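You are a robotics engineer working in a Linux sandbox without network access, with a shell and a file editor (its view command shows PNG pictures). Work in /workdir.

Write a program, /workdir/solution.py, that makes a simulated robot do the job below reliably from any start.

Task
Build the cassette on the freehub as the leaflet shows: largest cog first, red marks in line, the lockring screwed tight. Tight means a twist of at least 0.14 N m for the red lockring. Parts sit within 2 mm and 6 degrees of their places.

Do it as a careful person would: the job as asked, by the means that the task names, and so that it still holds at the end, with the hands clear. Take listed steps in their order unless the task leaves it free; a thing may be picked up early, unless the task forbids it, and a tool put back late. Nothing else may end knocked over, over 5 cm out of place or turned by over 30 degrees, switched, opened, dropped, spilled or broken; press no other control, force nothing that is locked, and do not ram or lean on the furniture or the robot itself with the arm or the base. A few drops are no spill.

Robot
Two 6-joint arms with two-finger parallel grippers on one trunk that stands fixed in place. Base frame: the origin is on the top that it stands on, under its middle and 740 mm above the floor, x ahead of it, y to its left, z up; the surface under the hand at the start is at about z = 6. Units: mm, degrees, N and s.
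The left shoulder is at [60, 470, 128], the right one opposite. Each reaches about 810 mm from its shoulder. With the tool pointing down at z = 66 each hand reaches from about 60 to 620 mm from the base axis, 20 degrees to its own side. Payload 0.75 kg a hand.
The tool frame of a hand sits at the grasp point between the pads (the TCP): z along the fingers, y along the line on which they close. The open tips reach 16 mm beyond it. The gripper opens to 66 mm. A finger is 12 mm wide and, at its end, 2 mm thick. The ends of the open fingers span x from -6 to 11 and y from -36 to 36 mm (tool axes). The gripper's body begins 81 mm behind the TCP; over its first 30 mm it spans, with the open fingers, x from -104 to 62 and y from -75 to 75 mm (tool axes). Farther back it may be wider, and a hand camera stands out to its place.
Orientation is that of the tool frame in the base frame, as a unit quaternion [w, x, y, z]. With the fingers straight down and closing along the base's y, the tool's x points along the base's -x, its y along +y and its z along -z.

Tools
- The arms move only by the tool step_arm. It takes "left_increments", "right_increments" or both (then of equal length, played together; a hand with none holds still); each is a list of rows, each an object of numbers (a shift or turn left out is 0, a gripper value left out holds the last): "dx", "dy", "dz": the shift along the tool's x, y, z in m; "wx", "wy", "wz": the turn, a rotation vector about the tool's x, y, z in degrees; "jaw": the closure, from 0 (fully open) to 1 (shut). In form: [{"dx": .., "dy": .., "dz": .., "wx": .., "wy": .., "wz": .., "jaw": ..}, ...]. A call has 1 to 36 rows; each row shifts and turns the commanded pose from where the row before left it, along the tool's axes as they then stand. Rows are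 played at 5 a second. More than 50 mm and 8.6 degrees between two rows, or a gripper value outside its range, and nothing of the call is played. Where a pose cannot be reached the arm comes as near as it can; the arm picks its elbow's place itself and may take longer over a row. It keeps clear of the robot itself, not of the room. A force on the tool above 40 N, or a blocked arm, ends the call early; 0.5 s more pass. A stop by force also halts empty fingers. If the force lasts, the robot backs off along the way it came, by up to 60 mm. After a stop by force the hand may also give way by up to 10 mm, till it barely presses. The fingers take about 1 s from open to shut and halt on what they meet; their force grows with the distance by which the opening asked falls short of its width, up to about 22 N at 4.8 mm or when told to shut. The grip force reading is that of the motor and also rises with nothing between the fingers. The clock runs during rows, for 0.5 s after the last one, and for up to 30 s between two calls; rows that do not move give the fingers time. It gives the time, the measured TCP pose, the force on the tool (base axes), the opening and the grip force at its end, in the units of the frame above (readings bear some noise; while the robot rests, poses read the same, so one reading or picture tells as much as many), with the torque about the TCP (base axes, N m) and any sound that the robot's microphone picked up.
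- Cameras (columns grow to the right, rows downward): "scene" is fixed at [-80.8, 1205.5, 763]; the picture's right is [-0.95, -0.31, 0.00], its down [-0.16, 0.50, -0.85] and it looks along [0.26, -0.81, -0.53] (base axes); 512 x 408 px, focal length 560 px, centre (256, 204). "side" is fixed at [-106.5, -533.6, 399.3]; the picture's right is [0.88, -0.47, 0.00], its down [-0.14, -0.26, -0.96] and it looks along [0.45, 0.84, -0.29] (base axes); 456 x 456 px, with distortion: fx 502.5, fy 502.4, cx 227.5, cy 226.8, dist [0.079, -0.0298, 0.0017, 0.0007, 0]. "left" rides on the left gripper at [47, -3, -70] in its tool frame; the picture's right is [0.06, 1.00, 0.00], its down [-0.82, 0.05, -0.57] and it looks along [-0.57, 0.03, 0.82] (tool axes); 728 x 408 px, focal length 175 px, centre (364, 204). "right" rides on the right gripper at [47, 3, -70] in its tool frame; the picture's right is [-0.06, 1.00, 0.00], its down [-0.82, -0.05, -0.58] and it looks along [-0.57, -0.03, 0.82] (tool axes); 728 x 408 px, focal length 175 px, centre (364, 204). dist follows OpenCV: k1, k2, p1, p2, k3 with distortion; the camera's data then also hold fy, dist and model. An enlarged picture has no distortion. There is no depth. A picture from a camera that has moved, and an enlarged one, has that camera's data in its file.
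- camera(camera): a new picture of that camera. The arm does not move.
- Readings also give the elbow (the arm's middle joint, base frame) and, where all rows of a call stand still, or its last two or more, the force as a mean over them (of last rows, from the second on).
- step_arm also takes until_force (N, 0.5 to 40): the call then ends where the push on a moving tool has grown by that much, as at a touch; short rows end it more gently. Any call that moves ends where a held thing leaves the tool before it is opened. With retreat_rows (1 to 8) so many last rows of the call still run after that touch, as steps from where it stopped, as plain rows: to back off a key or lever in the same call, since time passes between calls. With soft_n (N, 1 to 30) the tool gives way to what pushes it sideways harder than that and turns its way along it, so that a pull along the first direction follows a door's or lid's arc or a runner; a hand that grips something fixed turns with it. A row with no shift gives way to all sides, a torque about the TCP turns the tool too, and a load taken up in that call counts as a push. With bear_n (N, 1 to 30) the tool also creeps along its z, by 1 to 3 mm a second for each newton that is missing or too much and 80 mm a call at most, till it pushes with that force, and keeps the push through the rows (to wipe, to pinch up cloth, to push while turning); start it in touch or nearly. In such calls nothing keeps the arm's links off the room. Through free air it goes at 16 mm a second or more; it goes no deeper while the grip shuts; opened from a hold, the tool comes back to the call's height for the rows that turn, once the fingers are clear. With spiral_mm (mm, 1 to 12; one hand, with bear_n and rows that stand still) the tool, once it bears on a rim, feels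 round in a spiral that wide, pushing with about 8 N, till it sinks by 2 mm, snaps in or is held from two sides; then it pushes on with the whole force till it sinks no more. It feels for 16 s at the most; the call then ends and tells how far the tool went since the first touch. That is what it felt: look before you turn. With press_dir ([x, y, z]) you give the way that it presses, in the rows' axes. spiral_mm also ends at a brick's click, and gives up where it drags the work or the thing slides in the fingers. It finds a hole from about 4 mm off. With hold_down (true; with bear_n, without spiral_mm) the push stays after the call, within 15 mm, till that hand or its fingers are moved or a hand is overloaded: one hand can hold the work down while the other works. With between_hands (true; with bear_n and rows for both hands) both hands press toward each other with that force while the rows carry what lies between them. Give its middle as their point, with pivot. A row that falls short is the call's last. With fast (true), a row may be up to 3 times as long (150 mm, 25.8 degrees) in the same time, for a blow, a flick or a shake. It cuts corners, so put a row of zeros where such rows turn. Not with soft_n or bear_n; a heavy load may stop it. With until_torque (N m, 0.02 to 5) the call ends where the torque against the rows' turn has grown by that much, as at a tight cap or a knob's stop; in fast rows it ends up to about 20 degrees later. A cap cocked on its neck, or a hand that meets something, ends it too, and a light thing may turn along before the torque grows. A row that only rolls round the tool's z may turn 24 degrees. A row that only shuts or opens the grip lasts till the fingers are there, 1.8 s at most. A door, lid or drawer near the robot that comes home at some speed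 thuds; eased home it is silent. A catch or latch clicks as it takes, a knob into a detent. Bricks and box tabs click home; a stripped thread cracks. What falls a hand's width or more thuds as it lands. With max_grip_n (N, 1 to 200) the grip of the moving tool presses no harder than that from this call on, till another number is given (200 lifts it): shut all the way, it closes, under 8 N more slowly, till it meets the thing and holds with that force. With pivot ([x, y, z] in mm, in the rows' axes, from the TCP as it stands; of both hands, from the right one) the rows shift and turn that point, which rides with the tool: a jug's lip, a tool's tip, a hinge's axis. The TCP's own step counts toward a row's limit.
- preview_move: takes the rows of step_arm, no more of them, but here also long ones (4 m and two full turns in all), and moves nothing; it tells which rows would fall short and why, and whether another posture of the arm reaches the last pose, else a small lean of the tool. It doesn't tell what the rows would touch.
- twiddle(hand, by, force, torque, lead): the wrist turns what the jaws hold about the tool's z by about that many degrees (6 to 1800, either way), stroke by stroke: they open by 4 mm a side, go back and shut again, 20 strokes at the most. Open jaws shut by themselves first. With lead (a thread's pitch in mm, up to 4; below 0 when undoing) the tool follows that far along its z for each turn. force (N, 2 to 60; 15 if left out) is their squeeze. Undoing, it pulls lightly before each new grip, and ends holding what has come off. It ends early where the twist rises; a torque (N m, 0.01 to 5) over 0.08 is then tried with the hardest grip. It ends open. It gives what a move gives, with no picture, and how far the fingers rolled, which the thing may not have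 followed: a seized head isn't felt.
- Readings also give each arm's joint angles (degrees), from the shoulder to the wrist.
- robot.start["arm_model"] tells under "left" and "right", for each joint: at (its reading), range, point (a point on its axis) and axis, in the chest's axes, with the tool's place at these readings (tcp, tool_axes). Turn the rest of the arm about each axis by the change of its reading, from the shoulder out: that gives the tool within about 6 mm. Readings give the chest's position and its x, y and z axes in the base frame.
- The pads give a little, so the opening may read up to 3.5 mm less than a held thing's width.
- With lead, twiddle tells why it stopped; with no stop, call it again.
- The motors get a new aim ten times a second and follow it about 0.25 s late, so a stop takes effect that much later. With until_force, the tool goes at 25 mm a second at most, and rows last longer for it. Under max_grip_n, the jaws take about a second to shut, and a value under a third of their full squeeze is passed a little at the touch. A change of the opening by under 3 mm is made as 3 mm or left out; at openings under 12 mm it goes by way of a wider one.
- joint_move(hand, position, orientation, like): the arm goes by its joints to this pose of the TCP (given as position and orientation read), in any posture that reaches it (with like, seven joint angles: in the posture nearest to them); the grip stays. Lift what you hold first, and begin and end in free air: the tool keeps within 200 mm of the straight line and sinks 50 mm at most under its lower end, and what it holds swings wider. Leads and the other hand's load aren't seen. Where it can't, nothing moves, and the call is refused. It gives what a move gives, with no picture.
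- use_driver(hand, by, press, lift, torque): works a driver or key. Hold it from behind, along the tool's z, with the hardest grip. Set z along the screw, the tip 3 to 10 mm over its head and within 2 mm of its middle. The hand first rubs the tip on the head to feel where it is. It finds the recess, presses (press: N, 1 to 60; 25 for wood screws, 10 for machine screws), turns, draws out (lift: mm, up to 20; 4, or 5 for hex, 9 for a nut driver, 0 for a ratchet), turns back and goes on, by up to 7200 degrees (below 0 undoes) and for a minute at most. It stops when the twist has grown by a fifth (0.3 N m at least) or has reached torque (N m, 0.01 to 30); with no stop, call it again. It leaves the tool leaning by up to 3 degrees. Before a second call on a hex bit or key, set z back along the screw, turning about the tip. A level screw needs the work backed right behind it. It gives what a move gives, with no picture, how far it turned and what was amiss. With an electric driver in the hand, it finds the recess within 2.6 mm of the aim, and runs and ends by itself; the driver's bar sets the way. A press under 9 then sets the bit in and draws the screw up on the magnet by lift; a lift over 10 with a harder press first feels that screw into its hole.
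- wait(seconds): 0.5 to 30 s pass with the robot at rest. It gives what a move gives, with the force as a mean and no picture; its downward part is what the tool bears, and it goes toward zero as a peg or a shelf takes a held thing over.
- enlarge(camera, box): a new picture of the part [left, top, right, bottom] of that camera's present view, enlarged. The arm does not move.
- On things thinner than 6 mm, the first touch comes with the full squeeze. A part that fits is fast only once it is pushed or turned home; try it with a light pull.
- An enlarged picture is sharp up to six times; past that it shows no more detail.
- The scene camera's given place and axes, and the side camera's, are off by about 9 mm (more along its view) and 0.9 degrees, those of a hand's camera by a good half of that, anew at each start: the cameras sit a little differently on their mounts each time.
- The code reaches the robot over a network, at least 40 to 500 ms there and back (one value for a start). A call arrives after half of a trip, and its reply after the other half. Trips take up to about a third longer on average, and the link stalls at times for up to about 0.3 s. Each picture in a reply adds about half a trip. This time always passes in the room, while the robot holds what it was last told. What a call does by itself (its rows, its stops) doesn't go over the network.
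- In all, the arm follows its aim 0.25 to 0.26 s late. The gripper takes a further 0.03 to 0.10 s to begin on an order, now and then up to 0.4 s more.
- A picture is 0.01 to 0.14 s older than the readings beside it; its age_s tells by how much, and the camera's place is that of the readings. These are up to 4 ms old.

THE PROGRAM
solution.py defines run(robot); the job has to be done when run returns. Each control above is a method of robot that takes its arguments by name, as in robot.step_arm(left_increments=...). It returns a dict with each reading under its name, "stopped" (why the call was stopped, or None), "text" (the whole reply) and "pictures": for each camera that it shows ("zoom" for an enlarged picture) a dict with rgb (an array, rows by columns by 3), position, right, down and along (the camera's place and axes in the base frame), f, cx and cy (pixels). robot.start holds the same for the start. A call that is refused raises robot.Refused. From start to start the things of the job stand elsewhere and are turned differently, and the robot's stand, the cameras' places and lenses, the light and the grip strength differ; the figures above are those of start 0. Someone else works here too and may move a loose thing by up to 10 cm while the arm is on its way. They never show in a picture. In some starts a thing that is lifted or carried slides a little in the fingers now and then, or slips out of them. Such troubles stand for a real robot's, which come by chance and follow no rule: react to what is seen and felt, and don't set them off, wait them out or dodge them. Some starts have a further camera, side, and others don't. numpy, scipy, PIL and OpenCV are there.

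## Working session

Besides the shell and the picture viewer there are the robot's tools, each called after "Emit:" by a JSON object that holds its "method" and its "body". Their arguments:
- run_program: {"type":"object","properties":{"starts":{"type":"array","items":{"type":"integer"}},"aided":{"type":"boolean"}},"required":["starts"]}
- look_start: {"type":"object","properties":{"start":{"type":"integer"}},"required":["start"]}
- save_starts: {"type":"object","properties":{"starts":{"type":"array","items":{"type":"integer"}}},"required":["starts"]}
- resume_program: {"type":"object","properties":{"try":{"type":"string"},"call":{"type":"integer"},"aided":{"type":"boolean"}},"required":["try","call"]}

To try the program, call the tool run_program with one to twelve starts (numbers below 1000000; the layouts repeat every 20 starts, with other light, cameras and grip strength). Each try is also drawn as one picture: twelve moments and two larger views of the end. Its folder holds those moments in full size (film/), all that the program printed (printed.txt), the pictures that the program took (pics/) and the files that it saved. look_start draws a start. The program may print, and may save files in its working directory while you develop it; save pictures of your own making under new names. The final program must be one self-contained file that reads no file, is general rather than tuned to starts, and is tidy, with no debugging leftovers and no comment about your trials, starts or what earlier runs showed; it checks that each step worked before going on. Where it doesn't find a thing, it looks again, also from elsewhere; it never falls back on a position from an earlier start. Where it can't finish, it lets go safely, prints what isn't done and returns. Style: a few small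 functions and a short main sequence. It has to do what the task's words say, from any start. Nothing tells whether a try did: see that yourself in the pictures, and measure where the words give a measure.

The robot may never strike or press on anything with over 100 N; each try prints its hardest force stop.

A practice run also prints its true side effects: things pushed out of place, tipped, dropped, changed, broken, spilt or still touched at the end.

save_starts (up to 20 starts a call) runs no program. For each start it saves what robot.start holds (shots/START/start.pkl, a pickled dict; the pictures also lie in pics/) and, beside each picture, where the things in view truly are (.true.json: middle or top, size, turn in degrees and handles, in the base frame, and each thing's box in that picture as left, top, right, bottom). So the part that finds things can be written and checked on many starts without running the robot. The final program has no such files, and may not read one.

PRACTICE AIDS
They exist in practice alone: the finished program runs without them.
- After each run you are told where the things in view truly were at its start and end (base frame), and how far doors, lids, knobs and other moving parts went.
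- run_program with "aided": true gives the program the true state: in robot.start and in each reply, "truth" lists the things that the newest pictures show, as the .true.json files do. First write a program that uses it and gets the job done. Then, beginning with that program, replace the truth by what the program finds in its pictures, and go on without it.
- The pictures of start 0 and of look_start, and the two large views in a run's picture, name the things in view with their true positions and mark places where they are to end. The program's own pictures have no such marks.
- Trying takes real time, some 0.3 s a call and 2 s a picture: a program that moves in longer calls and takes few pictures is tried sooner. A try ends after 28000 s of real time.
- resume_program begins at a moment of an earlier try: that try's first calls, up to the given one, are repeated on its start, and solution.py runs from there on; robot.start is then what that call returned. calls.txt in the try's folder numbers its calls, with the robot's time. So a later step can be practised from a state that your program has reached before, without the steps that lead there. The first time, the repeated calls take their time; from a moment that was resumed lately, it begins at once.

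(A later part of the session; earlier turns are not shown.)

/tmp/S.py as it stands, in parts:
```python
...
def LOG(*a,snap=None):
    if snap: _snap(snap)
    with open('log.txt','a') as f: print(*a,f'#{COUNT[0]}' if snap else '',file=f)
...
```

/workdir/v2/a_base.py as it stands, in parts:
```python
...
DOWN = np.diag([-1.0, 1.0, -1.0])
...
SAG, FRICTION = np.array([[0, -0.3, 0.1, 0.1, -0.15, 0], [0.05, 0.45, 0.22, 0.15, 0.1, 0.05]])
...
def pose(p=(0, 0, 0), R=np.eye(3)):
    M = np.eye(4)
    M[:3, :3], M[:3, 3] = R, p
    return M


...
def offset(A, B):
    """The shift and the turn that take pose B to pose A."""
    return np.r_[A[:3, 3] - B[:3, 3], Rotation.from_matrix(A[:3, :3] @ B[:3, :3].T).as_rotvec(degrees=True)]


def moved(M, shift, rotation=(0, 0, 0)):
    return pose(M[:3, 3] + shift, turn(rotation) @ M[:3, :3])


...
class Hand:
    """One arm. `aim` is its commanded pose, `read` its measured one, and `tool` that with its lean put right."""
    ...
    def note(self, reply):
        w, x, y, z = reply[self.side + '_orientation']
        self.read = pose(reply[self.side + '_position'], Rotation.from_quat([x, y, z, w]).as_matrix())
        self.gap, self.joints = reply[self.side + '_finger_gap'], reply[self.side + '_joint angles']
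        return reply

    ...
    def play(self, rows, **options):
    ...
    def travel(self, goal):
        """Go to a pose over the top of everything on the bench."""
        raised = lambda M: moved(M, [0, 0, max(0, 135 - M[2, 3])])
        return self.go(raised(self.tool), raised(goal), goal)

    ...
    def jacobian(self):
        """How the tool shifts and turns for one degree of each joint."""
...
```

```bash
cd /workdir && cat v2/b_job.py && cat v2/dbg.py && cat v2/mk.sh v2/lg.sh v2/sm.py
```

```text
TIPS = pose(TIP, DOWN)
VANTAGES = [(x, y) for x in (200, 330, 450) for y in (0, 200, 400)]
ANY_TILT, ANY_HEIGHT = (8, 16, 24), (3, 12, 21)
WIDEST = 33


class Bench:
    """The freehub, the parts that wait on their pegs, and all pegs."""

    def __init__(self):
        self.hub, self.stock, self.pegs = None, [], []

    def views(self, hand, near, vantages=VANTAGES):
        """Overhead pictures, the nearest to a pose first, with the waiting parts blanked out."""
        for spot in sorted(vantages, key=lambda spot: norm(spot - near[:2, 3])):
            hand.travel(pose([*spot, 200], DOWN))
            pic = hand.picture(hand.enlarged([182, 0, 546, 204]))
            for part, W in self.stock:
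                pic.hide(apply(W, polar(part.radius - 2, ROUND)))
            yield pic, pose([*(pic.lens[:2, 3] + 80 * pic.lens[:2, 2]), 0])

    def take_stock(self, hand, parts):
        missing = list(parts)
        for pic, under in self.views(hand, self.hub):
            for part in list(missing):
                W, share = pic.locate(part, under, 200, (), (22,), 1)
                if share > 0.85:
                    LOG(' stock', part.name, V(W), round(share, 2))
                    missing.remove(part)
                    self.stock.append((part, W))
                    self.pegs.append(W)
                    pic.hide(apply(W, polar(part.radius + 3, ROUND)))
            if not missing:
                return

    def draw(self, part):
        """Strike a part off the stock, and give its pose."""
        for i, (kind, W) in enumerate(self.stock):
            if kind == part:
                del self.stock[i]
                return pose(W[:3, 3])

    def clearance(self, point):
        """How far a point is from the nearest thing that is known to stand higher."""
        things = [(W, 19, 23) for W in self.pegs] + [(W, part.radius, 23) for part, W in self.stock]
        things += [(self.hub, 44, 5), (self.hub, 40, 65)]
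        return min([norm(point[:2] - W[:2, 3]) - radius for W, radius, top in things if top > point[2]] + [99])


def see_hub(hand, hub, span=6, guesses=(np.eye(4),)):
    """Look at the freehub from in front with an empty hand; gives the picture, the freehub's pose and its fit."""
    hand.travel(hub @ pose([-35, 0, 30]) @ inv(TIPS))
    pic = hand.look(hub, 46 + span, -FOOT)
    found, share = pic.fit(hub_outline, pic.search(hub_outline, hub, span, guesses)[0], (4, 4, 4, 3, 3, 3), 3)
    if share > 0.5:
        hub = hand.level(found)
        pic.lens = hand.tool @ hand.camera
    return pic, hub, share


def find_hub(hand, bench):
    for pic, under in bench.views(hand, hand.tool):
        W, share = pic.locate(HUB_FOOT, under, 200, (), (TOP + FOOT,), 1)
        if share > 0.6:
            hub = see_hub(hand, pose([*W[:2, 3], TOP]), 30, variants(range(-20, 21, 10), (3,), (-6, 0, 6)))[1]
            pic, hub, share = see_hub(hand, hub)
            LOG('hub', V(hub), round(share, 2), snap='hub')
            if share > 0.6:
                return hub


def close_look(hand, part, W):
    """Look at a part that is thought to lie near a pose."""
    hand.travel(pose(W[:3, 3] + [0, 0, 45]) @ inv(TIPS))
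    pic = hand.look(W, part.radius + 25)
    found, share = pic.locate(part, W, 22, (), (-5, 0, 5), 0.8)
    if share < 0.85:
        found, share = pic.locate(part, pose(W[:3, 3]), 22, ANY_TILT, (-6, 0, 6), 0.8)
    LOG('  found', V(found), round(share, 2), snap='found')
    return found if share > 0.6 else None


def find(hand, bench, part, near):
    """Look for a part where it was last known, and then all over the bench."""
    W = close_look(hand, part, near) if near[2, 3] < TOP + 10 else None
    if W is None:
        for pic, under in bench.views(hand, near):
            guess, share = pic.locate(part, under, 170, ANY_TILT, ANY_HEIGHT, 1.2)
            KEEP('scan', pic, part=part.name, under=under)
            LOG('  scan', V(guess), round(share, 2), snap='scan')
            W = close_look(hand, part, guess) if share > 0.5 else None
            if W is not None:
                break
    return W


def pry(hand, part, W):
    """Tip a cog up on its peg with one slanted finger, so that a finger finds room in its bore."""
    face = TIPS @ pose([0, 33, 10])
    beside = lambda up: W @ pose([0, part.radius, -part.height], turn(-20, 0, 0)) @ pose([0, 4, up])
    hand.go(beside(35) @ inv(face))
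    hand.settle(beside(18), face, 1.5, 2, 4)
    W = hand.see(part, W, 9, (), (-4, 0, 4))[0]
    hand.settle(beside(7), face, 1.2, 2, 4)
    hand.settle(beside(0), face, 0.8)
    flat = W = hand.see(part, W, 3)[0]
    LOG('  under', offset(beside(0), hand.tool @ face))
    hand.jaws(48, max_grip_n=3)
    for rise in [3] + [1.5] * 12:
        hand.push([0, 0, rise], step=1.5)
        seen, share = hand.see(part, W, 5, (5,))
        W = seen if share > 0.7 else W
        if tilt(inv(flat) @ W) > 8:
            break
    LOG('  pried', V(inv(flat) @ W), hand.gap)
    hand.jaws(66)
    hand.push([0, 0, 25])
    return W


def choose_grip(hand, bench, part, W, caprice):
    """The frame of the fingertips in a part's own: across its rim or, if it is too wide, astride its wall."""
    middle = (BORE + part.radius - 1.4) / 2 * (part.radius > WIDEST)
    options = []
    for way in range(-100, 101, 20):
        for side in (1, -1):
            G = W @ spin(0, 0, way) @ pose([0, side * middle, 0])
            heading, slope = bearing(G[:3, 0]), np.degrees(np.arcsin(G[2, 1]))
            upright = pose(G[:3, 3] + [0, 0, 30], turn(0, 0, heading) @ turn(slope - np.clip(slope, -12, 12), 0, 0))
            tips = hand.within_reach(upright @ inv(TIPS), -upright[:3, 1]) @ TIPS
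            tips[:3, 3] = G[:3, 3]
            fingers = apply(G, np.outer([1, -1], [0, part.radius - middle + 6, 0]) - [0, 0, part.height])
            cost = (abs(heading) + abs(way) * bool(part.teeth)) / 4 + 2 * tilt(tips) - 10 * (G[2, 3] - W[2, 3])
            cost += abs(slope) * (not middle) + sum(6 * max(0, 8 - bench.clearance(p)) for p in fingers * (W[2, 3] < 18))
            options.append((cost + 999 * (abs(heading) > 105) + caprice * np.random.rand(), inv(W) @ tips))
    return min(options, key=lambda option: option[0])[1]


def take(hand, bench, part, W, depth, caprice):
    """Pick a part up; gives its pose in the hand, or None."""
    wide = part.radius > WIDEST
    if wide and tilt(W) < 5 and 16 < W[2, 3] < 40:
        W = pry(hand, part, W)
    grip = choose_grip(hand, bench, part, W, caprice)
    over = lambda up, aside=0: moved(W @ grip, np.r_[-aside * (W @ grip)[:2, 0], up])
    hand.go(over(28) @ inv(TIPS))
    hand.jaws(part.radius - BORE + 10 if wide else 2 * part.radius + 12)
    for up, span, tilts, heights in ((14, 9, (5, 10), (-4, 0, 4)), (5, 3, (), (0,))):
        hand.settle(over(up), TIPS, 1.2, 1.5, 4)
        seen, share = hand.see(part, W, span, tilts, heights)
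        LOG('  near', V(seen), round(share, 2), 'grip', V(W @ grip)[3:], snap='near' if up == 5 or share < 0.6 else None)
        if share < 0.5:
            return None
        W = seen if part.teeth else seen @ spin(0, 0, bearing(W[:3, 0]) - bearing(seen[:3, 0]))
    depth = 3.6 if wide else depth
    if W[2, 3] < 16:
        depth = min(depth, over(0)[2, 3] - apply(W, polar(part.radius, ROUND, -part.height))[:, 2].min() + 1)
    if not wide and part.radius > 29:
        hand.settle(over(5, 16), TIPS, 1.5, 2, 3)
        hand.settle(over(-depth, 16), TIPS, 1, 1, 4)
    ok = hand.settle(over(-depth), TIPS, 1, 0.6, 6)
    LOG('  down', ok, round(depth, 1), offset(over(-depth), hand.tool @ TIPS)[:3], hand.reply[hand.side + '_wrist_force'])
    hand.jaws(0, max_grip_n=200)
    held = inv(hand.tool) @ W
    if hand.gap > 10:
        hand.push([0, 0, 30], step=5)
        W, share = hand.see(part, hand.tool @ held, 5, (5, 10))
        LOG('  lifted', V(inv(hand.tool @ TIPS) @ W), round(share, 2), hand.gap, snap='lifted')
        if hand.gap > 10 and share > 0.55:
            return inv(hand.tool) @ W
    LOG('  no grip', hand.gap)
    let_go(hand)


def let_go(hand):
    hand.jaws(hand.gap + 10)
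    hand.push([0, 0, 25])
    hand.jaws(66)


def centre(hand, hub, part, held):
    """Carry a part to the freehub and centre it just over it; False if it has left the hand."""
    if not part.teeth:
        held = held @ spin(0, 0, bearing(hub[:3, 0]) - bearing((hand.tool @ held)[:3, 0]))
    over = lambda up: hub @ pose([0, 0, part.height + up])
    if hand.travel(over(25) @ inv(held))['stopped']:
        return False
    hand.settle(over(12), held, 1, 2, 4)
    for k in range(10):
        pic = hand.look(hub, 50, -FOOT)
        W, share = pic.locate(part, hand.tool @ held, 5, (5, 10), (-3, 0) if k == 0 else (0,))
        held = inv(hand.tool) @ W
        KEEP('over', pic, part=part.name, W=W, hub=hub, k=k)
        LOG('   held', V(inv(TIPS) @ held), round(share, 2), snap='held' if k == 0 else None)
        if hand.gap < 10 or share < 0.4:
            return False
        pic.hide(apply(W, polar(part.radius + 0.5, ROUND)), apply(W, polar(BORE, ROUND, -1)))
        guess = pic.search(hub_outline, hub, 8, variants(heights=(-3, 0, 3)))[0] if k == 0 else hub
        hub, seen = pic.fit(hub_outline, guess, (2, 2, 2, 1, 1, 0.5))
        tips = apply(inv(held), TIP + np.outer([1, -1], [0, hand.gap / 2, 0]))
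        up = 1.3 + max([0] + [-z - part.height for x, y, z in tips if np.hypot(x, y) < 17])
        miss = offset(W, over(up))
        LOG('   hub', V(hub), round(seen, 2), 'miss', miss, CALLS[0], snap='hubtop' if k == 1 else None)
        if norm(miss[:2]) < 0.3 and abs(miss[2]) < 1 and norm(miss[3:]) < 2:
            break
        hand.settle(over(up), held, 0.2, 0.7, 20)
    LOG('  RELEASE', part.name, miss, 'up', round(up, 1), 'tool', V(hand.tool @ TIPS)[3:], k)
    return True


def inspect(hand, bench, part, top):
    """Look at the freehub. Gives whether the part is seated, and else the pose in which it hangs on it, if it does."""
    pic, bench.hub, share = see_hub(hand, bench.hub)
    hub = bench.hub
    KEEP('seat', pic, part=part.name, hub=hub, top=top)
    LOG('  hub', V(hub), round(share, 2))
    whole, seat = pic.image.copy(), hub @ pose([0, 0, top])
    pic.hide(apply(hub, np.vstack([polar(17.3, ROUND), polar(17.3, ROUND, top)])))
    W = pic.search(part.outline, seat, 0, variants(tooth_turns(part)))[0]
    W, share = pic.fit(part.outline, W, (0.4, 0.4, 1.5, 1, 1, 3 if part.teeth else 0.1), 1)
    LOG('  SEAT', part.name, V(inv(seat) @ W), round(share, 2), snap='seat')
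    if share > 0.3 * part.clarity and abs(W[2, 3] - seat[2, 3]) < 1.5 and tilt(W) < 2:
        return True, None
    pic.image = whole
    W, share = pic.locate(part, hub, 5, (6, 12), np.arange(1, top, -3), 0.7)
    LOG('  HUNG', V(inv(hub) @ W), round(share, 2), snap='hung')
    return False, W if share > 0.5 else None


def press(hand, hub, part, W, top):
    """Level a part that hangs askew with two fingertips, drawing it toward its high side and turning it into line."""
    uphill = np.r_[W[2, :2] @ W[:2, :2].T, 0] if tilt(W) > 2 else np.array([0, 1, 0])
    twist = np.clip(1.3 * bearing((inv(W) @ hub)[:3, 0]), -20, 20) * bool(part.teeth)
    middle = apply(inv(W), apply(hub, [0, 0, min(0, W[2, 3] - hub[2, 3])]))
    over = lambda z, aside, turned=0: pose(apply(W, middle) + aside * uphill / norm(uphill) + [0, 0, z],
                                           turn(0, 0, bearing(uphill) % 180 - 90 + turned))
    hand.jaws(38)
    hand.go(over(28, 0) @ inv(TIPS))
    hand.settle(over(14, 0), TIPS, 1.5, 2, 4)
    seen, share = hand.see(part, W, 6)
    W = moved(W, seen[:3, 3] - W[:3, 3]) if share > 0.5 else W
    lowest = max(-3, hub[2, 3] + top - apply(W, middle)[2])
    for z, aside, turned in ((7, -1, 0), (2, 1.5, 0), (lowest, 2, twist)):
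        hand.settle(over(z, aside, turned), TIPS, 1, 1, 3)
        LOG('  press', round(z, 1), offset(over(z, aside, turned), hand.tool @ TIPS)[:3], hand.reply['left_wrist_force'])
    hand.go(over(28, 0) @ inv(TIPS))
    hand.jaws(66)


def fit_part(hand, bench, part, top):
    """Get one part onto its seat, whose top lies at this height over the freehub's."""
    near, hung = bench.draw(part), None
    near = hand.tool if near is None else near
    for attempt in range(10):
        LOG(part.name, attempt, hand.reply['time'], CALLS[0])
        W = find(hand, bench, part, near) if hung is None else hung
        if W is None:
            return False
        held, near = take(hand, bench, part, W, np.clip(2 * part.height - top, 3, 8), 12 * attempt), W
        if held is None and hung is None:
            continue
        if held is not None:
            centre(hand, bench.hub, part, held)
            near = hand.tool
            let_go(hand)
        for presses in range(4):
            seated, hung = inspect(hand, bench, part, top)
            if seated:
                return True
            if hung is None or presses == 3 or norm(hung[:2, 3] - bench.hub[:2, 3]) > 3.5:
                break
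            press(hand, bench.hub, part, hung, top)
    return False


def run(robot):
    left, right, bench = Hand(robot, 'left'), Hand(robot, 'right'), Bench()
    left.calibrate()
    right.calibrate()
    right.travel(pose([300, -330, 260], DOWN))
    bench.hub = find_hub(left, bench)
    parts = [SHIM] + [part for teeth in range(19, 10, -1) for part in (cog(teeth), SPACER)][:-1]
    bench.take_stock(left, parts)
    top = SEAT
    for part in parts:
        top += part.height
        if not fit_part(left, bench, part, top):
            LOG('FAILED', part.name)
            return
    LOG('DONE', left.reply['time'], CALLS[0])

# ---------------- dev only
import pickle, time
np.set_printoptions(precision=2, suppress=True, linewidth=200)
LAST={}; COUNT=[0]; VERB=[0]; CALLS=[0]
def V(M): return offset(M,np.eye(4))
_fit=Picture.fit
def _dfit(self,outline,W,*a,**k):
    W2,q=_fit(self,outline,W,*a,**k); LAST.update(pic=self,outline=outline,W=W2,q=q); return W2,q
Picture.fit=_dfit
_init=Picture.__init__
def _dinit(self,shot,lens): _init(self,shot,lens); self.raw=shot['rgb']
Picture.__init__=_dinit
def overlay(pic,outline,W,im=None):
    if im is None:
        im=pic.raw[...,::-1].copy(); m=np.isnan(pic.image[...,0]); im[m]=(im[m]*.7+[40,0,0]).astype('u1')
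    e=outline(apply(inv(W),pic.lens[:3,3])); u,n,at,seen,found,glow=pic.edges(e,W,2)
    for (x,y),g,s in zip(u,found&(abs(at)<1),seen):
        if s and 0<=x<im.shape[1]-1 and 0<=y<im.shape[0]-1: cv2.circle(im,(int(round(x)),int(round(y))),1,(0,255,0) if g else (255,0,255),-1)
    return im
def snap(name):
    COUNT[0]+=1; cv2.imwrite(f'{COUNT[0]:03d}_{name}.jpg',overlay(LAST['pic'],LAST['outline'],LAST['W']))
def side(robot,name,X,half=60,cam='side'):
    if cam not in robot.start['pictures']: cam='scene'
    w=robot.start['pictures'][cam]; p=Picture(w,lens_pose(w)); u=p.pixels(np.array(X,float)); h=half*w['f']/norm(p.lens[:3,3]-X); H,W=w['rgb'].shape[:2]
    r=robot.enlarge(camera=cam,box=[int(v) for v in (max(0,u[0]-h),max(0,u[1]-h),min(W,u[0]+h),min(H,u[1]+h))])
    COUNT[0]+=1; cv2.imwrite(f'{COUNT[0]:03d}_{name}.jpg',r['pictures']['zoom']['rgb'][...,::-1])
    return r
_note=Hand.note
def _dnote(self,reply):
    self.reply=reply; CALLS[0]+=1
    if reply.get('stopped'): LOG('   STOP',self.side,reply['stopped'],reply[self.side+'_position'])
    return _note(self,reply)
Hand.note=_dnote
def txt(r): return [l for l in r['text'].split('\n') if not l.startswith(('left','right','chest','time'))]
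def state(h,tag):
    r=h.reply; s=h.side
    print(tag,'t',r['time'],'p',h.read[:3,3],'lag',offset(h.read,h.aim),'F',r[s+'_wrist_force'],'gap',h.gap,r[s+'_finger_force'],txt(r))
def pack(pic): return dict(jpg=cv2.imencode('.png',pic.raw)[1],mask=cv2.imencode('.png',np.isnan(pic.image[...,0]).astype('u1'))[1],f=pic.f,centre=pic.centre,lens=pic.lens)
def unpack(d):
    p=Picture(dict(rgb=cv2.imdecode(d['jpg'],1),f=d['f'],cx=d['centre'][0]+.5,cy=d['centre'][1]+.5),d['lens']); p.image[cv2.imdecode(d['mask'],0)>0]=np.nan; return p
def keep(tag,pic,**kw):
    with open('kept.pkl','ab') as f: pickle.dump(dict(tag=tag,pic=pack(pic),**kw),f)
def kept(path):
    out=[]
    with open(path,'rb') as f:
        while True:
            try: out.append(pickle.load(f))
            except EOFError: return out
_snap=snap
def LOG(*a,snap=None):
    if snap: _snap(snap)
    with open('log.txt','a') as f: print(*a,f'#{COUNT[0]}' if snap else '',file=f)
KEEP=keep
cd /workdir/v2 && cat a_base.py b_job.py dbg.py "$@" > ../solution.py && python -m py_compile ../solution.py && echo ok
# lg.sh run pattern : filtered logs of a run's tries
for d in /workdir/runs/$1_start*; do echo "== $d"; grep -E "$2" $d/log.txt | sed -E 's/ +/ /g; s/\[ /[/g' | cut -c1-${3:-120}; done
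import sys,re,glob
def nums(l): return [float(x) for x in re.findall(r'-?\d+\.\d*',l[l.index('['):l.index(']')])]
for d in sorted(glob.glob(f'/workdir/runs/{sys.argv[1]}_start*'),key=lambda d:int(d.split('start')[1])):
    print('==',d[14:]); out=[]; t=''
    for l in open(d+'/log.txt'):
        n=re.search(r'#(\d+)',l); n='#'+n.group(1) if n else ''
        m=re.match(r'(\d+-tooth cog|spacer|gold shim|lockring) (\d+) ([\d.]+) (\d+)',l); s=l.strip()
        if m:
            if m.group(2)=='0': out.append(['\n'+m.group(1)[:2],'c'+m.group(4)])
            else: out[-1].append('|')
        elif not out:
            if s.startswith(('STOP','FAIL')): print(s[:100])
        elif s.startswith('lifted'): v=nums(l); out[-1].append(f'z{v[2]:.1f}'+(f'/t{(v[3]**2+v[4]**2)**.5:.0f}' if abs(v[3])+abs(v[4])>3 else ''))
        elif s.startswith('no grip'): out[-1].append('NOGRIP')
        elif s.startswith('STOP'): out[-1].append('DROP' if 'left the tool' in s else 'STOP:'+s[30:80])
        elif s.startswith('RELEASE'): v=nums(l); out[-1].append(f'm{(v[0]**2+v[1]**2)**.5:.2f}k{s.split()[-1]}')
        elif s.startswith('SEAT'): out[-1].append('s'+l[l.index(']')+1:].split()[0]+n)
        elif s.startswith('HUNG'): v=nums(l); out[-1].append(f'H({v[0]:.0f},{v[1]:.0f},{v[2]:.0f},t{(v[3]**2+v[4]**2)**.5:.0f})'+l[l.index(']')+1:].split()[0])
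        elif s.startswith('press 7'): out[-1].append('PRESS')
        elif s.startswith('scan'): out[-1].append('scan'+l[l.index(']')+1:].split()[0]+n)
        elif s.startswith(('found','near')) and float(l[l.index(']')+1:].split()[0])<.65: out[-1].append(s[:4]+l[l.index(']')+1:].split()[0]+n)
        elif s.startswith(('FAILED','DONE','!')): out.append(['\n'+s])
    quiet=len(sys.argv)>2
    for o in out:
        line=' '.join(o)
        if quiet and len(o)==5 and o[4][0]=='s': print(o[0][1:]+'✓',end=' ')
        else: print(line if not quiet else line+'\n',end='')
    print()
```

```bash
cd /workdir && python v2/sm.py 023 && sh v2/lg.sh 023 "^   hub|^[0-9]+-tooth|^spacer|^gold" 130 | head -90
```

```text
== 023_start0

go c14 z7.7 m0.30k1 s0.71#7
19 c51 z-0.1/t9 m0.29k1 s0.99#13
sp c109 z8.1 m0.27k4 s0.35#19
18 c198 NOGRIP | z-0.8/t12 m0.07k3 s0.83#27
sp c317 z9.5 m0.13k4 s0.56#33
17 c401 z-0.5/t12 m0.16k2 s0.74#39
sp c486 z8.6 m0.15k3 s0.33#45
16 c562 z2.2/t5 m1.12k9 s0.78#51
sp c790 z12.5/t4 m1.25k9 s0.07#57 H(2,0,-7,t12)0.94 PRESS s0.35#59
15 c1032 STOP:ft hand): the force on the tool passed its limit a z5.6/t13 NOGRIP | z10.2/t14 NOGRIP STOP:ft hand): the force on the tool passed its limit a | z11.6/t22 DROP s0.1#71 H(17,5,-16,t12)0.12 | scan0.23#73 scan0.19#74 scan0.14#75 scan0.4#76 scan0.14#77 scan0.14#78 scan0.28#79 scan0.16#80 scan0.12#81
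FAILED 15-tooth cog
== 023_start1

go c15 z6.7 DROP s0.7#7
19 c84 NOGRIP | z-1.5/t12 m0.96k9 s0.06#15 H(-0,3,1,t8)0.85 PRESS s0.05#17 H(-1,4,1,t16)0.86 | DROP z-2.7/t15 NOGRIP s0.07#21 H(17,-5,-27,t13)0.12 | foun0.09#23 scan0.97#24 z3.4 m0.57k9 s0.99#30
sp c450 z13.0/t3 m1.27k9 s0.01#36 H(12,1,-14,t7)0.93 | near0.64 near0.35#38 s0.0#39 H(13,1,-17,t8)0.84 | near0.6 near0.44#41 s0.04#42 H(9,-0,-11,t9)0.8 | near0.56#44 near0.42#45 s0.0#46 H(12,1,-14,t6)0.95 | near0.32#48 s0.04#49 H(13,1,-16,t7)0.89 | near0.46#51 s0.0#52 H(10,1,-12,t4)0.89 | near0.6 z9.5/t5 NOGRIP s0.03#56 H(18,1,-27,t6)0.75 | near0.42#58 s0.01#59 H(17,1,-27,t6)0.76 | near0.35#61 s0.0#62 H(18,1,-28,t6)0.76 | near0.41#64 s0.01#65 H(17,1,-27,t6)0.76
FAILED spacer
== 023_start2

go c15 z9.5 m0.28k7 s0.71#7
19 c126 z-1.2/t11 m0.26k2 s0.98#13
sp c188 z8.9 m1.50k9 s0.07#19 H(12,1,-16,t5)0.78 | near0.6 near0.35#21 s0.04#22 H(9,1,-12,t6)0.64 | z10.2/t5 NOGRIP s0.01#26 H(18,2,-30,t6)0.83 | near0.46#28 s0.03#29 H(18,2,-29,t6)0.73 | near0.37#31 s0.03#32 H(17,2,-29,t6)0.73 | near0.36#34 s0.03#35 H(17,2,-29,t6)0.74 | near0.19#37 s0.0#38 H(17,2,-29,t6)0.75 | near0.33#40 s0.03#41 H(18,2,-30,t6)0.71 | near0.37#43 s0.03#44 H(17,2,-28,t6)0.75 | near0.15#46 s0.04#47 H(17,2,-28,t6)0.76
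FAILED spacer
== 023_start3

go c15 z8.5 m0.26k1 s0.54#7
19 c43 z-1.7/t11 m0.25k5 s0.99#13
sp c165 z6.5 m0.76k9 s0.32#19
18 c369 z-1.2/t8 m0.19k8 s0.07#25 H(-0,0,-5,t9)0.93 PRESS s0.86#27
sp c584 z8.3 m0.22k3 s0.35#33
17 c641 z-1.8/t12 m0.22k2 s0.08#39 H(-1,-0,1,t8)0.86 PRESS s0.08#41 H(-1,-1,1,t9)0.86 PRESS s0.11#43 H(-1,-0,-1,t13)0.88 PRESS s0.84#45
sp c765 z7.7 m0.11k1 s0.36#51
16 c798 z-3.7/t21 s0.1#56 H(-1,1,-8,t12)0.18 | scan0.22#58 scan0.21#59 scan0.21#60 scan0.14#61 scan0.11#62 scan0.1#63 scan0.18#64 scan0.17#65 scan0.16#66
FAILED 16-tooth cog
== /workdir/runs/023_start0
gold shim 0 52.4 14 
 hub [309.33 219.52 72.61 -0.12 -0.14 2.73] 0.95 miss [0.08 2.29 9.76 0.11 -0.17 0.18] 34 
 hub [309.28 219.66 72.9 -0.11 -0.15 2.82] 0.93 miss [-0.21 -0.21 0.85 0.42 -0.27 -0.13] 47 #6
19-tooth cog 0 100.4 51 
 hub [310.38 217.54 72.78 -0.36 0.21 2.46] 0.92 miss [-1.2 4.05 9.96 0.29 -0.11 0.14] 85 
 hub [310.65 217.74 73.01 -0.36 0.2 2.4 ] 0.91 miss [-0.28 -0.08 -0.41 -0.07 -0.04 -0.14] 105 #12
spacer 0 184.8 109 
 hub [309.21 219.72 73.01 -0.07 -0.32 2.69] 0.73 miss [0.62 2.3 11.62 0.22 -0.18 -0.47] 129 
 hub [309.41 219.56 72.79 -0.07 -0.18 2.67] 0.7 miss [-0.43 0.1 0.5 0.09 -0.32 -0.16] 134 #18
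 hub [309.41 219.69 72.76 -0.09 -0.19 2.67] 0.69 miss [-0.02 -1.14 0.82 0.17 -0.28 -0.15] 154 
 hub [309.63 219.75 72.91 -0.08 -0.19 2.67] 0.69 miss [-1.09 0.67 0.64 0.75 -0.08 0.04] 174 
 hub [309.43 219.69 72.53 -0.1 -0.22 2.7 ] 0.71 miss [0.04 -0.27 0.57 0.02 -0.6 -0.17] 194 
18-tooth cog 0 288.1 198 
18-tooth cog 1 359.4 242 
 hub [308.82 221.23 72.92 -0.05 -0.52 3. ] 0.84 miss [0.15 1.04 10.48 0.43 0.62 -0.25] 262 
 hub [308.51 221.23 73.03 -0.02 -0.58 3.22] 0.84 miss [0.23 -1.1 0.14 -0.53 -0. -0.15] 282 #26
 hub [308.39 221.19 72.95 -0.02 -0.61 3.28] 0.84 miss [-0.55 0.09 0.23 -0.14 -0.11 0.45] 302 
 hub [308.12 221.23 73.3 0.03 -0.71 3.28] 0.83 miss [0.06 -0.03 0.07 0.01 -0.06 0.01] 313 
spacer 0 459.5 317 
 hub [309.44 219.69 72.83 -0.08 -0.11 2.71] 0.73 miss [-0.24 2.97 9.99 0.5 0.34 0.13] 341 
 hub [309.55 219.62 72.45 -0.07 -0.11 2.71] 0.69 miss [-0.2 -0.59 0.9 0.27 -0.31 0.52] 361 #32
 hub [309.42 219.73 72.73 -0.11 -0.12 2.77] 0.69 miss [1.05 -2.81 0.35 -0.11 -0.25 -0.03] 381 
 hub [309.55 219.68 72.64 -0.09 -0.12 2.75] 0.71 miss [-0.3 0.1 0.18 0.27 -0.43 -0.15] 396 
 hub [309.52 219.66 72.66 -0.1 -0.12 2.73] 0.7 miss [-0.1 -0.09 0.37 0.31 -0.47 -0.13] 397 
17-tooth cog 0 557.3 401 
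 hub [310.5 218.05 72.42 -0.58 0.09 2.46] 0.86 miss [-0.12 4.68 9.23 1. -0.22 0.47] 448 
 hub [310.61 217.91 72.05 -0.51 0.2 2.36] 0.82 miss [0.75 -0.98 1.26 0.16 -0.24 0.39] 468 #38
 hub [310.46 217.82 72.36 -0.47 0.26 2.35] 0.84 miss [-0.14 0.08 0.49 0.61 -0.21 -0.17] 482 
spacer 0 670.8 486 
 hub [309.42 219.73 73.12 -0.04 -0.28 2.68] 0.71 miss [-0.19 2.21 11.82 0.51 0.59 -0.08] 510 
 hub [309.22 219.69 72.85 -0.03 -0.17 2.65] 0.64 miss [0.99 -1.84 1.57 -0.15 -0.48 0.38] 530 #44
 hub [309.41 219.72 73.02 -0.05 -0.18 2.73] 0.66 miss [-1.39 -0.45 0.65 0.02 0.25 -0.13] 550 
 hub [309.44 219.74 73.04 -0.04 -0.24 2.76] 0.67 miss [-0.15 -0.01 -0.35 0.61 0.01 0.22] 558 
16-tooth cog 0 759.3 562 
 hub [310.34 218.28 73.25 -0.17 -0.02 2.58] 0.91 miss [-1.52 3.22 9.51 0.39 0.42 -0.12] 614 
 hub [310.37 218.26 73.55 -0.17 -0.08 2.5 ] 0.91 miss [-1.63 1.24 -0.01 0.66 0.34 -0.31] 634 #50
 hub [310.21 218.26 73.27 -0.16 -0.05 2.49] 0.89 miss [-1.92 0.91 0.68 0.2 0.51 -0.1 ] 654 
 hub [309.98 218.51 73.32 -0.19 -0.1 2.54] 0.89 miss [-1.06 1. 0.25 0.5 0.23 -0.03] 674 
 hub [310.17 218.42 73.61 -0.2 -0.04 2.55] 0.89 miss [-0.38 0.39 0.08 0.03 -0.21 0. ] 694 
 hub [310.37 218.19 73.53 -0.22 -0.08 2.49] 0.89 miss [-1.11 -0.85 -0.11 0.13 0.64 -0.04] 714 
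 hub [310.18 218.25 73.37 -0.22 -0.11 2.49] 0.88 miss [0.32 -0.31 0.11 0.3 -0.1 -0.03] 725 
 hub [310.08 218.34 73.35 -0.16 -0.03 2.49] 0.89 miss [-0.42 0.12 0.36 0.44 0.04 -0.06] 726 
 hub [310.12 218.22 73.7 -0.24 -0.12 2.46] 0.88 miss [0.23 -0.93 0.49 -0.18 -0.05 -0.12] 746 
 hub [310.21 218.15 73.4 -0.22 -0.1 2.5 ] 0.88 miss [0.2 -1.1 1.21 -0.15 -0.02 -0.23] 766 
spacer 0 1036.3 790 
 hub [309.48 220.16 73.14 -0.21 -0.17 2.64] 0.71 miss [-0.87 2.35 9.97 0.68 0.75 -0.1 ] 813 
 hub [309.46 220.12 73.02 -0.22 -0.11 2.73] 0.69 miss [1.13 0.81 -0.58 -0.27 -0.52 0.23] 833 #56
 hub [309.39 220.07 73.3 -0.22 -0.15 2.74] 0.68 miss [1.47 -0.86 1.34 0.18 -0.02 -0.22] 853 
 hub [309.38 220.01 72.9 -0.19 -0.14 2.7 ] 0.68 miss [1.29 -0.76 1.19 -0.24 -0.2 -0.05] 873 
 hub [309.43 220.02 72.95 -0.2 -0.11 2.69] 0.68 miss [0.27 -0.62 0.77 -0.33 -0.06 0.18] 893 
 hub [309.41 220.24 73.1 -0.17 -0.1 2.73] 0.65 miss [-0.75 -1.15 0.22 4.38 -0.3 -0.27] 913 
 hub [309.63 219.63 73.03 -0.27 0.07 2.63] 0.67 miss [-1.29 1.93 0.84 -3.98 0.44 0.05] 933 
 hub [309.35 220. 73.26 -0.24 -0.11 2.65] 0.67 miss [1.65 -2.12 2.01 1.93 -0.8 -0.33] 953 
 hub [309.65 219.77 73.54 -0.24 -0.02 2.63] 0.64 miss [-1.38 1.18 0.78 0.02 0.43 0.22] 973 
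 hub [309.38 219.47 73.18 -0.29 -0.04 2.57] 0.67 miss [1.25 0.11 1.15 -0.02 -0.22 0.14] 993 
15-tooth cog 0 1306.9 1032 
15-tooth cog 1 1347.0 1061 
15-tooth cog 2 1393.3 1083 
 hub [309.7 219.41 76.25 0.27 -0.73 2.78] 0.84 miss [-0.2 1.7 4.86 0.31 0.35 -0.12] 1114 
 hub [309.58 219.42 76.02 0.29 -0.66 2.93] 0.75 miss [-0.35 -0.87 -0.45 -1.59 -2.79 -0.36] 1134 #70
15-tooth cog 3 1479.4 1144 
== /workdir/runs/023_start1
gold shim 0 58.6 15 
 hub [307.26 170.46 73.78 -0.21 -0.3 0.86] 0.94 miss [-0.4 0.73 6.57 0.59 -2.33 -0.13] 37 
 hub [307.67 170.1 74.35 -0.34 -0.38 0.92] 0.94 miss [-0.03 -0.45 -0.26 -0.33 -0.46 0.22] 57 #6
 hub [307.45 170.02 74.24 -0.38 -0.38 0.97] 0.95 miss [0.49 0.31 -0.03 0.01 -0.54 0.37] 61 
19-tooth cog 0 150.4 84 
19-tooth cog 1 208.1 119 
 hub [307.33 168.89 75.83 -1.13 -0.4 0.77] 0.87 miss [0.83 3.29 8.14 0.98 0.12 0.1 ] 135 
 hub [307.36 168.95 75.77 -1.1 -0.45 0.77] 0.87 miss [0.06 1. -0.19 0.07 -0.15 0.25] 144 #14
 hub [307.35 169. 75.76 -1.2 -0.46 0.77] 0.88 miss [0.07 1.34 0.18 0.05 -0.12 -0.26] 162 
 hub [307.18 168.96 75.64 -1.17 -0.46 0.77] 0.86 miss [-0.05 1.09 -0.35 -0.11 -0.14 -0.17] 173 
 hub [307.23 168.97 75.84 -1.25 -0.46 0.77] 0.87 miss [0.02 0.74 -0.09 0.02 -0.44 0.29] 190 
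 hub [307.23 168.73 75.72 -1.17 -0.42 0.77] 0.87 miss [0.43 1.33 -0.91 -0.59 -0.44 -0.15] 210 
 hub [307.3 168.8 75.65 -1.11 -0.39 0.77] 0.88 miss [0.65 0.61 -0.56 -0.1 -0.63 -0.03] 230 
 hub [307.38 168.75 75.76 -1.14 -0.42 0.77] 0.88 miss [-0.12 0.92 -0.6 0.04 -0.34 -0.06] 243 
 hub [307.34 168.85 75.68 -1.22 -0.39 0.77] 0.88 miss [0.04 0.62 0.16 0.14 -0.54 0.09] 251 
 hub [307.23 168.77 75.76 -1.22 -0.43 0.77] 0.86 miss [0.08 0.96 -0.38 -0.4 0.02 0.12] 267 
19-tooth cog 2 455.4 300 
19-tooth cog 3 492.6 319 
 hub [307.16 171.03 74.08 -0.36 -0.27 0.81] 0.93 miss [0.85 1.6 8.85 0.85 -1.3 -0.43] 337 
 hub [307.22 170.45 74.38 -0.39 -0.38 1.08] 0.85 miss [-0.03 1.27 -0.3 -0.07 0.08 -0.63] 341 #29
 hub [307.42 170.61 74.4 -0.32 -0.4 1.2 ] 0.83 miss [-0.12 0.34 -0.29 -0.4 0.13 -0.37] 355 
 hub [307.4 170.64 74.5 -0.3 -0.35 1.27] 0.87 miss [0.39 0.95 0.05 -0.29 -0.01 -0.45] 359 
 hub [307.46 170.57 74.58 -0.33 -0.34 1.25] 0.91 miss [1.48 1.47 -0.61 0. -0.32 0.1 ] 379 
 hub [307.36 170.34 74.55 -0.33 -0.33 1.29] 0.85 miss [0.21 0.68 -0.32 -0.24 0.01 -0.38] 385 
 hub [307.36 170.31 74.63 -0.32 -0.37 1.28] 0.85 miss [0.38 0.7 -0.33 -0.4 0.11 -0.36] 392 
 hub [307.41 170.46 74.43 -0.36 -0.37 1.27] 0.85 miss [0.25 0.51 0.23 -0.6 0.31 -0.42] 410 
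 hub [307.23 170.5 74.54 -0.29 -0.35 1.31] 0.87 miss [0.29 0.55 0.1 -0.13 -0.31 0.1 ] 420 
```

```bash
cd /workdir && cat > v2/x1.py <<'EOF'

def run(robot):
    left, right = Hand(robot, 'left'), Hand(robot, 'right')
    right.travel(pose([300, -330, 260], DOWN))
    h = left
    h.travel(pose([310, 215, 110], DOWN))
    LOG(h.reply['left_position'], h.reply['left_orientation'], h.reply['left_joint angles'])
    J = h.jacobian(); LOG(J)
    def neutral():
        lead = J @ SAG
        return moved(h.read, lead[:3], lead[3:])
    # creep test
    for k in range(4):
        b = h.read; h.note(robot.wait(seconds=1.0)); LOG('creep', offset(h.read, b), 'pull', np.linalg.solve(J, offset(h.aim, h.read)))
    for j in (0, 1, 2, 3, 4):
        for hold in (0, 1):
            for sign in (1, -1):
                h.play(h.rows(neutral()))
                out = []
                for A in (0.2, 0.3, 0.4, 0.5, 0.6, 0.7, 0.8, 1.0, 1.2, 1.5):
                    b = h.read; N = neutral()
                    d = J[:, j] * A * sign
                    rows = h.rows(moved(N, d[:3], d[3:])) + [{'dx': 0.0}] * hold + h.rows(N)
                    h.play(rows)
                    m = offset(h.read, b)
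                    out.append((A, round(float(m[:3] @ J[:3, j] / norm(J[:3, j]) * sign), 2), round(float(norm(m[:3])), 1)))
                    if norm(m[:3]) > 2.5: break
                LOG('joint', j, 'hold', hold, 'sign', sign, ' '.join(f'{a}:{b}({c})' for a, b, c in out))
EOF
sh v2/mk.sh x1.py
```

```text
ok
```

Emit:
{"method": "run_program", "body": {"starts": [0,1]}}

```text
start 0: the program ran to its end; ended at 290 s after 218 calls; force stops 0; side effects: none; picture: runs/024_start0/film.png
truly, at the start (base frame, mm): gold base shim middle [295.0, 30.0, 21.0], turned -90.0 degrees; nineteen-tooth cog middle [245.0, 355.0, 21.0], turned -98.0 degrees; black cog spacer middle [225.0, 100.0, 21.0], turned -90.0 degrees; eighteen-tooth cog middle [455.0, 145.0, 21.0], turned -91.0 degrees; black cog spacer middle [225.0, 30.0, 21.0], turned -90.0 degrees; seventeen-tooth cog middle [350.0, 465.0, 21.0], turned -84.0 degrees; black cog spacer middle [225.0, -40.0, 21.0], turned -90.0 degrees; sixteen-tooth cog middle [455.0, 355.0, 21.0], turned -94.0 degrees; black cog spacer middle [295.0, 100.0, 21.0], turned -90.0 degrees; fifteen-tooth cog middle [455.0, 45.0, 21.0], turned -87.0 degrees; black cog spacer middle [295.0, -40.0, 21.0], turned -90.0 degrees; fourteen-tooth cog middle [455.0, 465.0, 21.0], turned -97.0 degrees; black cog spacer middle [365.0, 100.0, 21.0], turned -90.0 degrees; thirteen-tooth cog middle [245.0, 465.0, 21.0], turned -90.0 degrees; black cog spacer middle [365.0, 30.0, 21.0], turned -90.0 degrees; twelve-tooth cog middle [350.0, 355.0, 21.0], turned -83.0 degrees
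truly, at the end (base frame, mm): gold base shim middle [295.0, 30.0, 21.0], turned -90.0 degrees; nineteen-tooth cog middle [245.0, 355.0, 21.0], turned -98.0 degrees; black cog spacer middle [225.0, 100.0, 21.0], turned -90.0 degrees; eighteen-tooth cog middle [455.0, 145.0, 21.0], turned -91.0 degrees; black cog spacer middle [225.0, 30.0, 21.0], turned -90.0 degrees; seventeen-tooth cog middle [350.0, 465.0, 21.0], turned -84.0 degrees; black cog spacer middle [225.0, -40.0, 21.0], turned -90.0 degrees; sixteen-tooth cog middle [455.0, 355.0, 21.0], turned -94.0 degrees; black cog spacer middle [295.0, 100.0, 21.0], turned -90.0 degrees; fifteen-tooth cog middle [455.0, 45.0, 21.0], turned -87.0 degrees; black cog spacer middle [295.0, -40.0, 21.0], turned -90.0 degrees; fourteen-tooth cog middle [455.0, 465.0, 21.0], turned -97.0 degrees; black cog spacer middle [365.0, 100.0, 21.0], turned -90.0 degrees; thirteen-tooth cog middle [245.0, 465.0, 21.0], turned -90.0 degrees; black cog spacer middle [365.0, 30.0, 21.0], turned -90.0 degrees; twelve-tooth cog middle [350.0, 355.0, 21.0], turned -83.0 degrees

start 1: the program ran to its end; ended at 297 s after 210 calls; force stops 0; side effects: none; picture: runs/024_start1/film.png
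truly, at the start (base frame, mm): gold base shim middle [295.0, -20.0, 21.0], turned -90.0 degrees; nineteen-tooth cog middle [245.0, 305.0, 21.0], turned -98.0 degrees; black cog spacer middle [225.0, 50.0, 21.0], turned -90.0 degrees; eighteen-tooth cog middle [455.0, 95.0, 21.0], turned -91.0 degrees; black cog spacer middle [225.0, -20.0, 21.0], turned -90.0 degrees; seventeen-tooth cog middle [350.0, 415.0, 21.0], turned -84.0 degrees; black cog spacer middle [225.0, -90.0, 21.0], turned -90.0 degrees; sixteen-tooth cog middle [455.0, 305.0, 21.0], turned -94.0 degrees; black cog spacer middle [295.0, 50.0, 21.0], turned -90.0 degrees; fifteen-tooth cog middle [455.0, -5.0, 21.0], turned -87.0 degrees; black cog spacer middle [295.0, -90.0, 21.0], turned -90.0 degrees; fourteen-tooth cog middle [455.0, 415.0, 21.0], turned -97.0 degrees; black cog spacer middle [365.0, 50.0, 21.0], turned -90.0 degrees; thirteen-tooth cog middle [245.0, 415.0, 21.0], turned -90.0 degrees; black cog spacer middle [365.0, -20.0, 21.0], turned -90.0 degrees; twelve-tooth cog middle [350.0, 305.0, 21.0], turned -83.0 degrees
truly, at the end (base frame, mm): gold base shim middle [295.0, -20.0, 21.0], turned -90.0 degrees; nineteen-tooth cog middle [245.0, 305.0, 21.0], turned -98.0 degrees; black cog spacer middle [225.0, 50.0, 21.0], turned -90.0 degrees; eighteen-tooth cog middle [455.0, 95.0, 21.0], turned -91.0 degrees; black cog spacer middle [225.0, -20.0, 21.0], turned -90.0 degrees; seventeen-tooth cog middle [350.0, 415.0, 21.0], turned -84.0 degrees; black cog spacer middle [225.0, -90.0, 21.0], turned -90.0 degrees; sixteen-tooth cog middle [455.0, 305.0, 21.0], turned -94.0 degrees; black cog spacer middle [295.0, 50.0, 21.0], turned -90.0 degrees; fifteen-tooth cog middle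 [455.0, -5.0, 21.0], turned -87.0 degrees; black cog spacer middle [295.0, -90.0, 21.0], turned -90.0 degrees; fourteen-tooth cog middle [455.0, 415.0, 21.0], turned -97.0 degrees; black cog spacer middle [365.0, 50.0, 21.0], turned -90.0 degrees; thirteen-tooth cog middle [245.0, 415.0, 21.0], turned -90.0 degrees; black cog spacer middle [365.0, -20.0, 21.0], turned -90.0 degrees; twelve-tooth cog middle [350.0, 305.0, 21.0], turned -83.0 degrees
```

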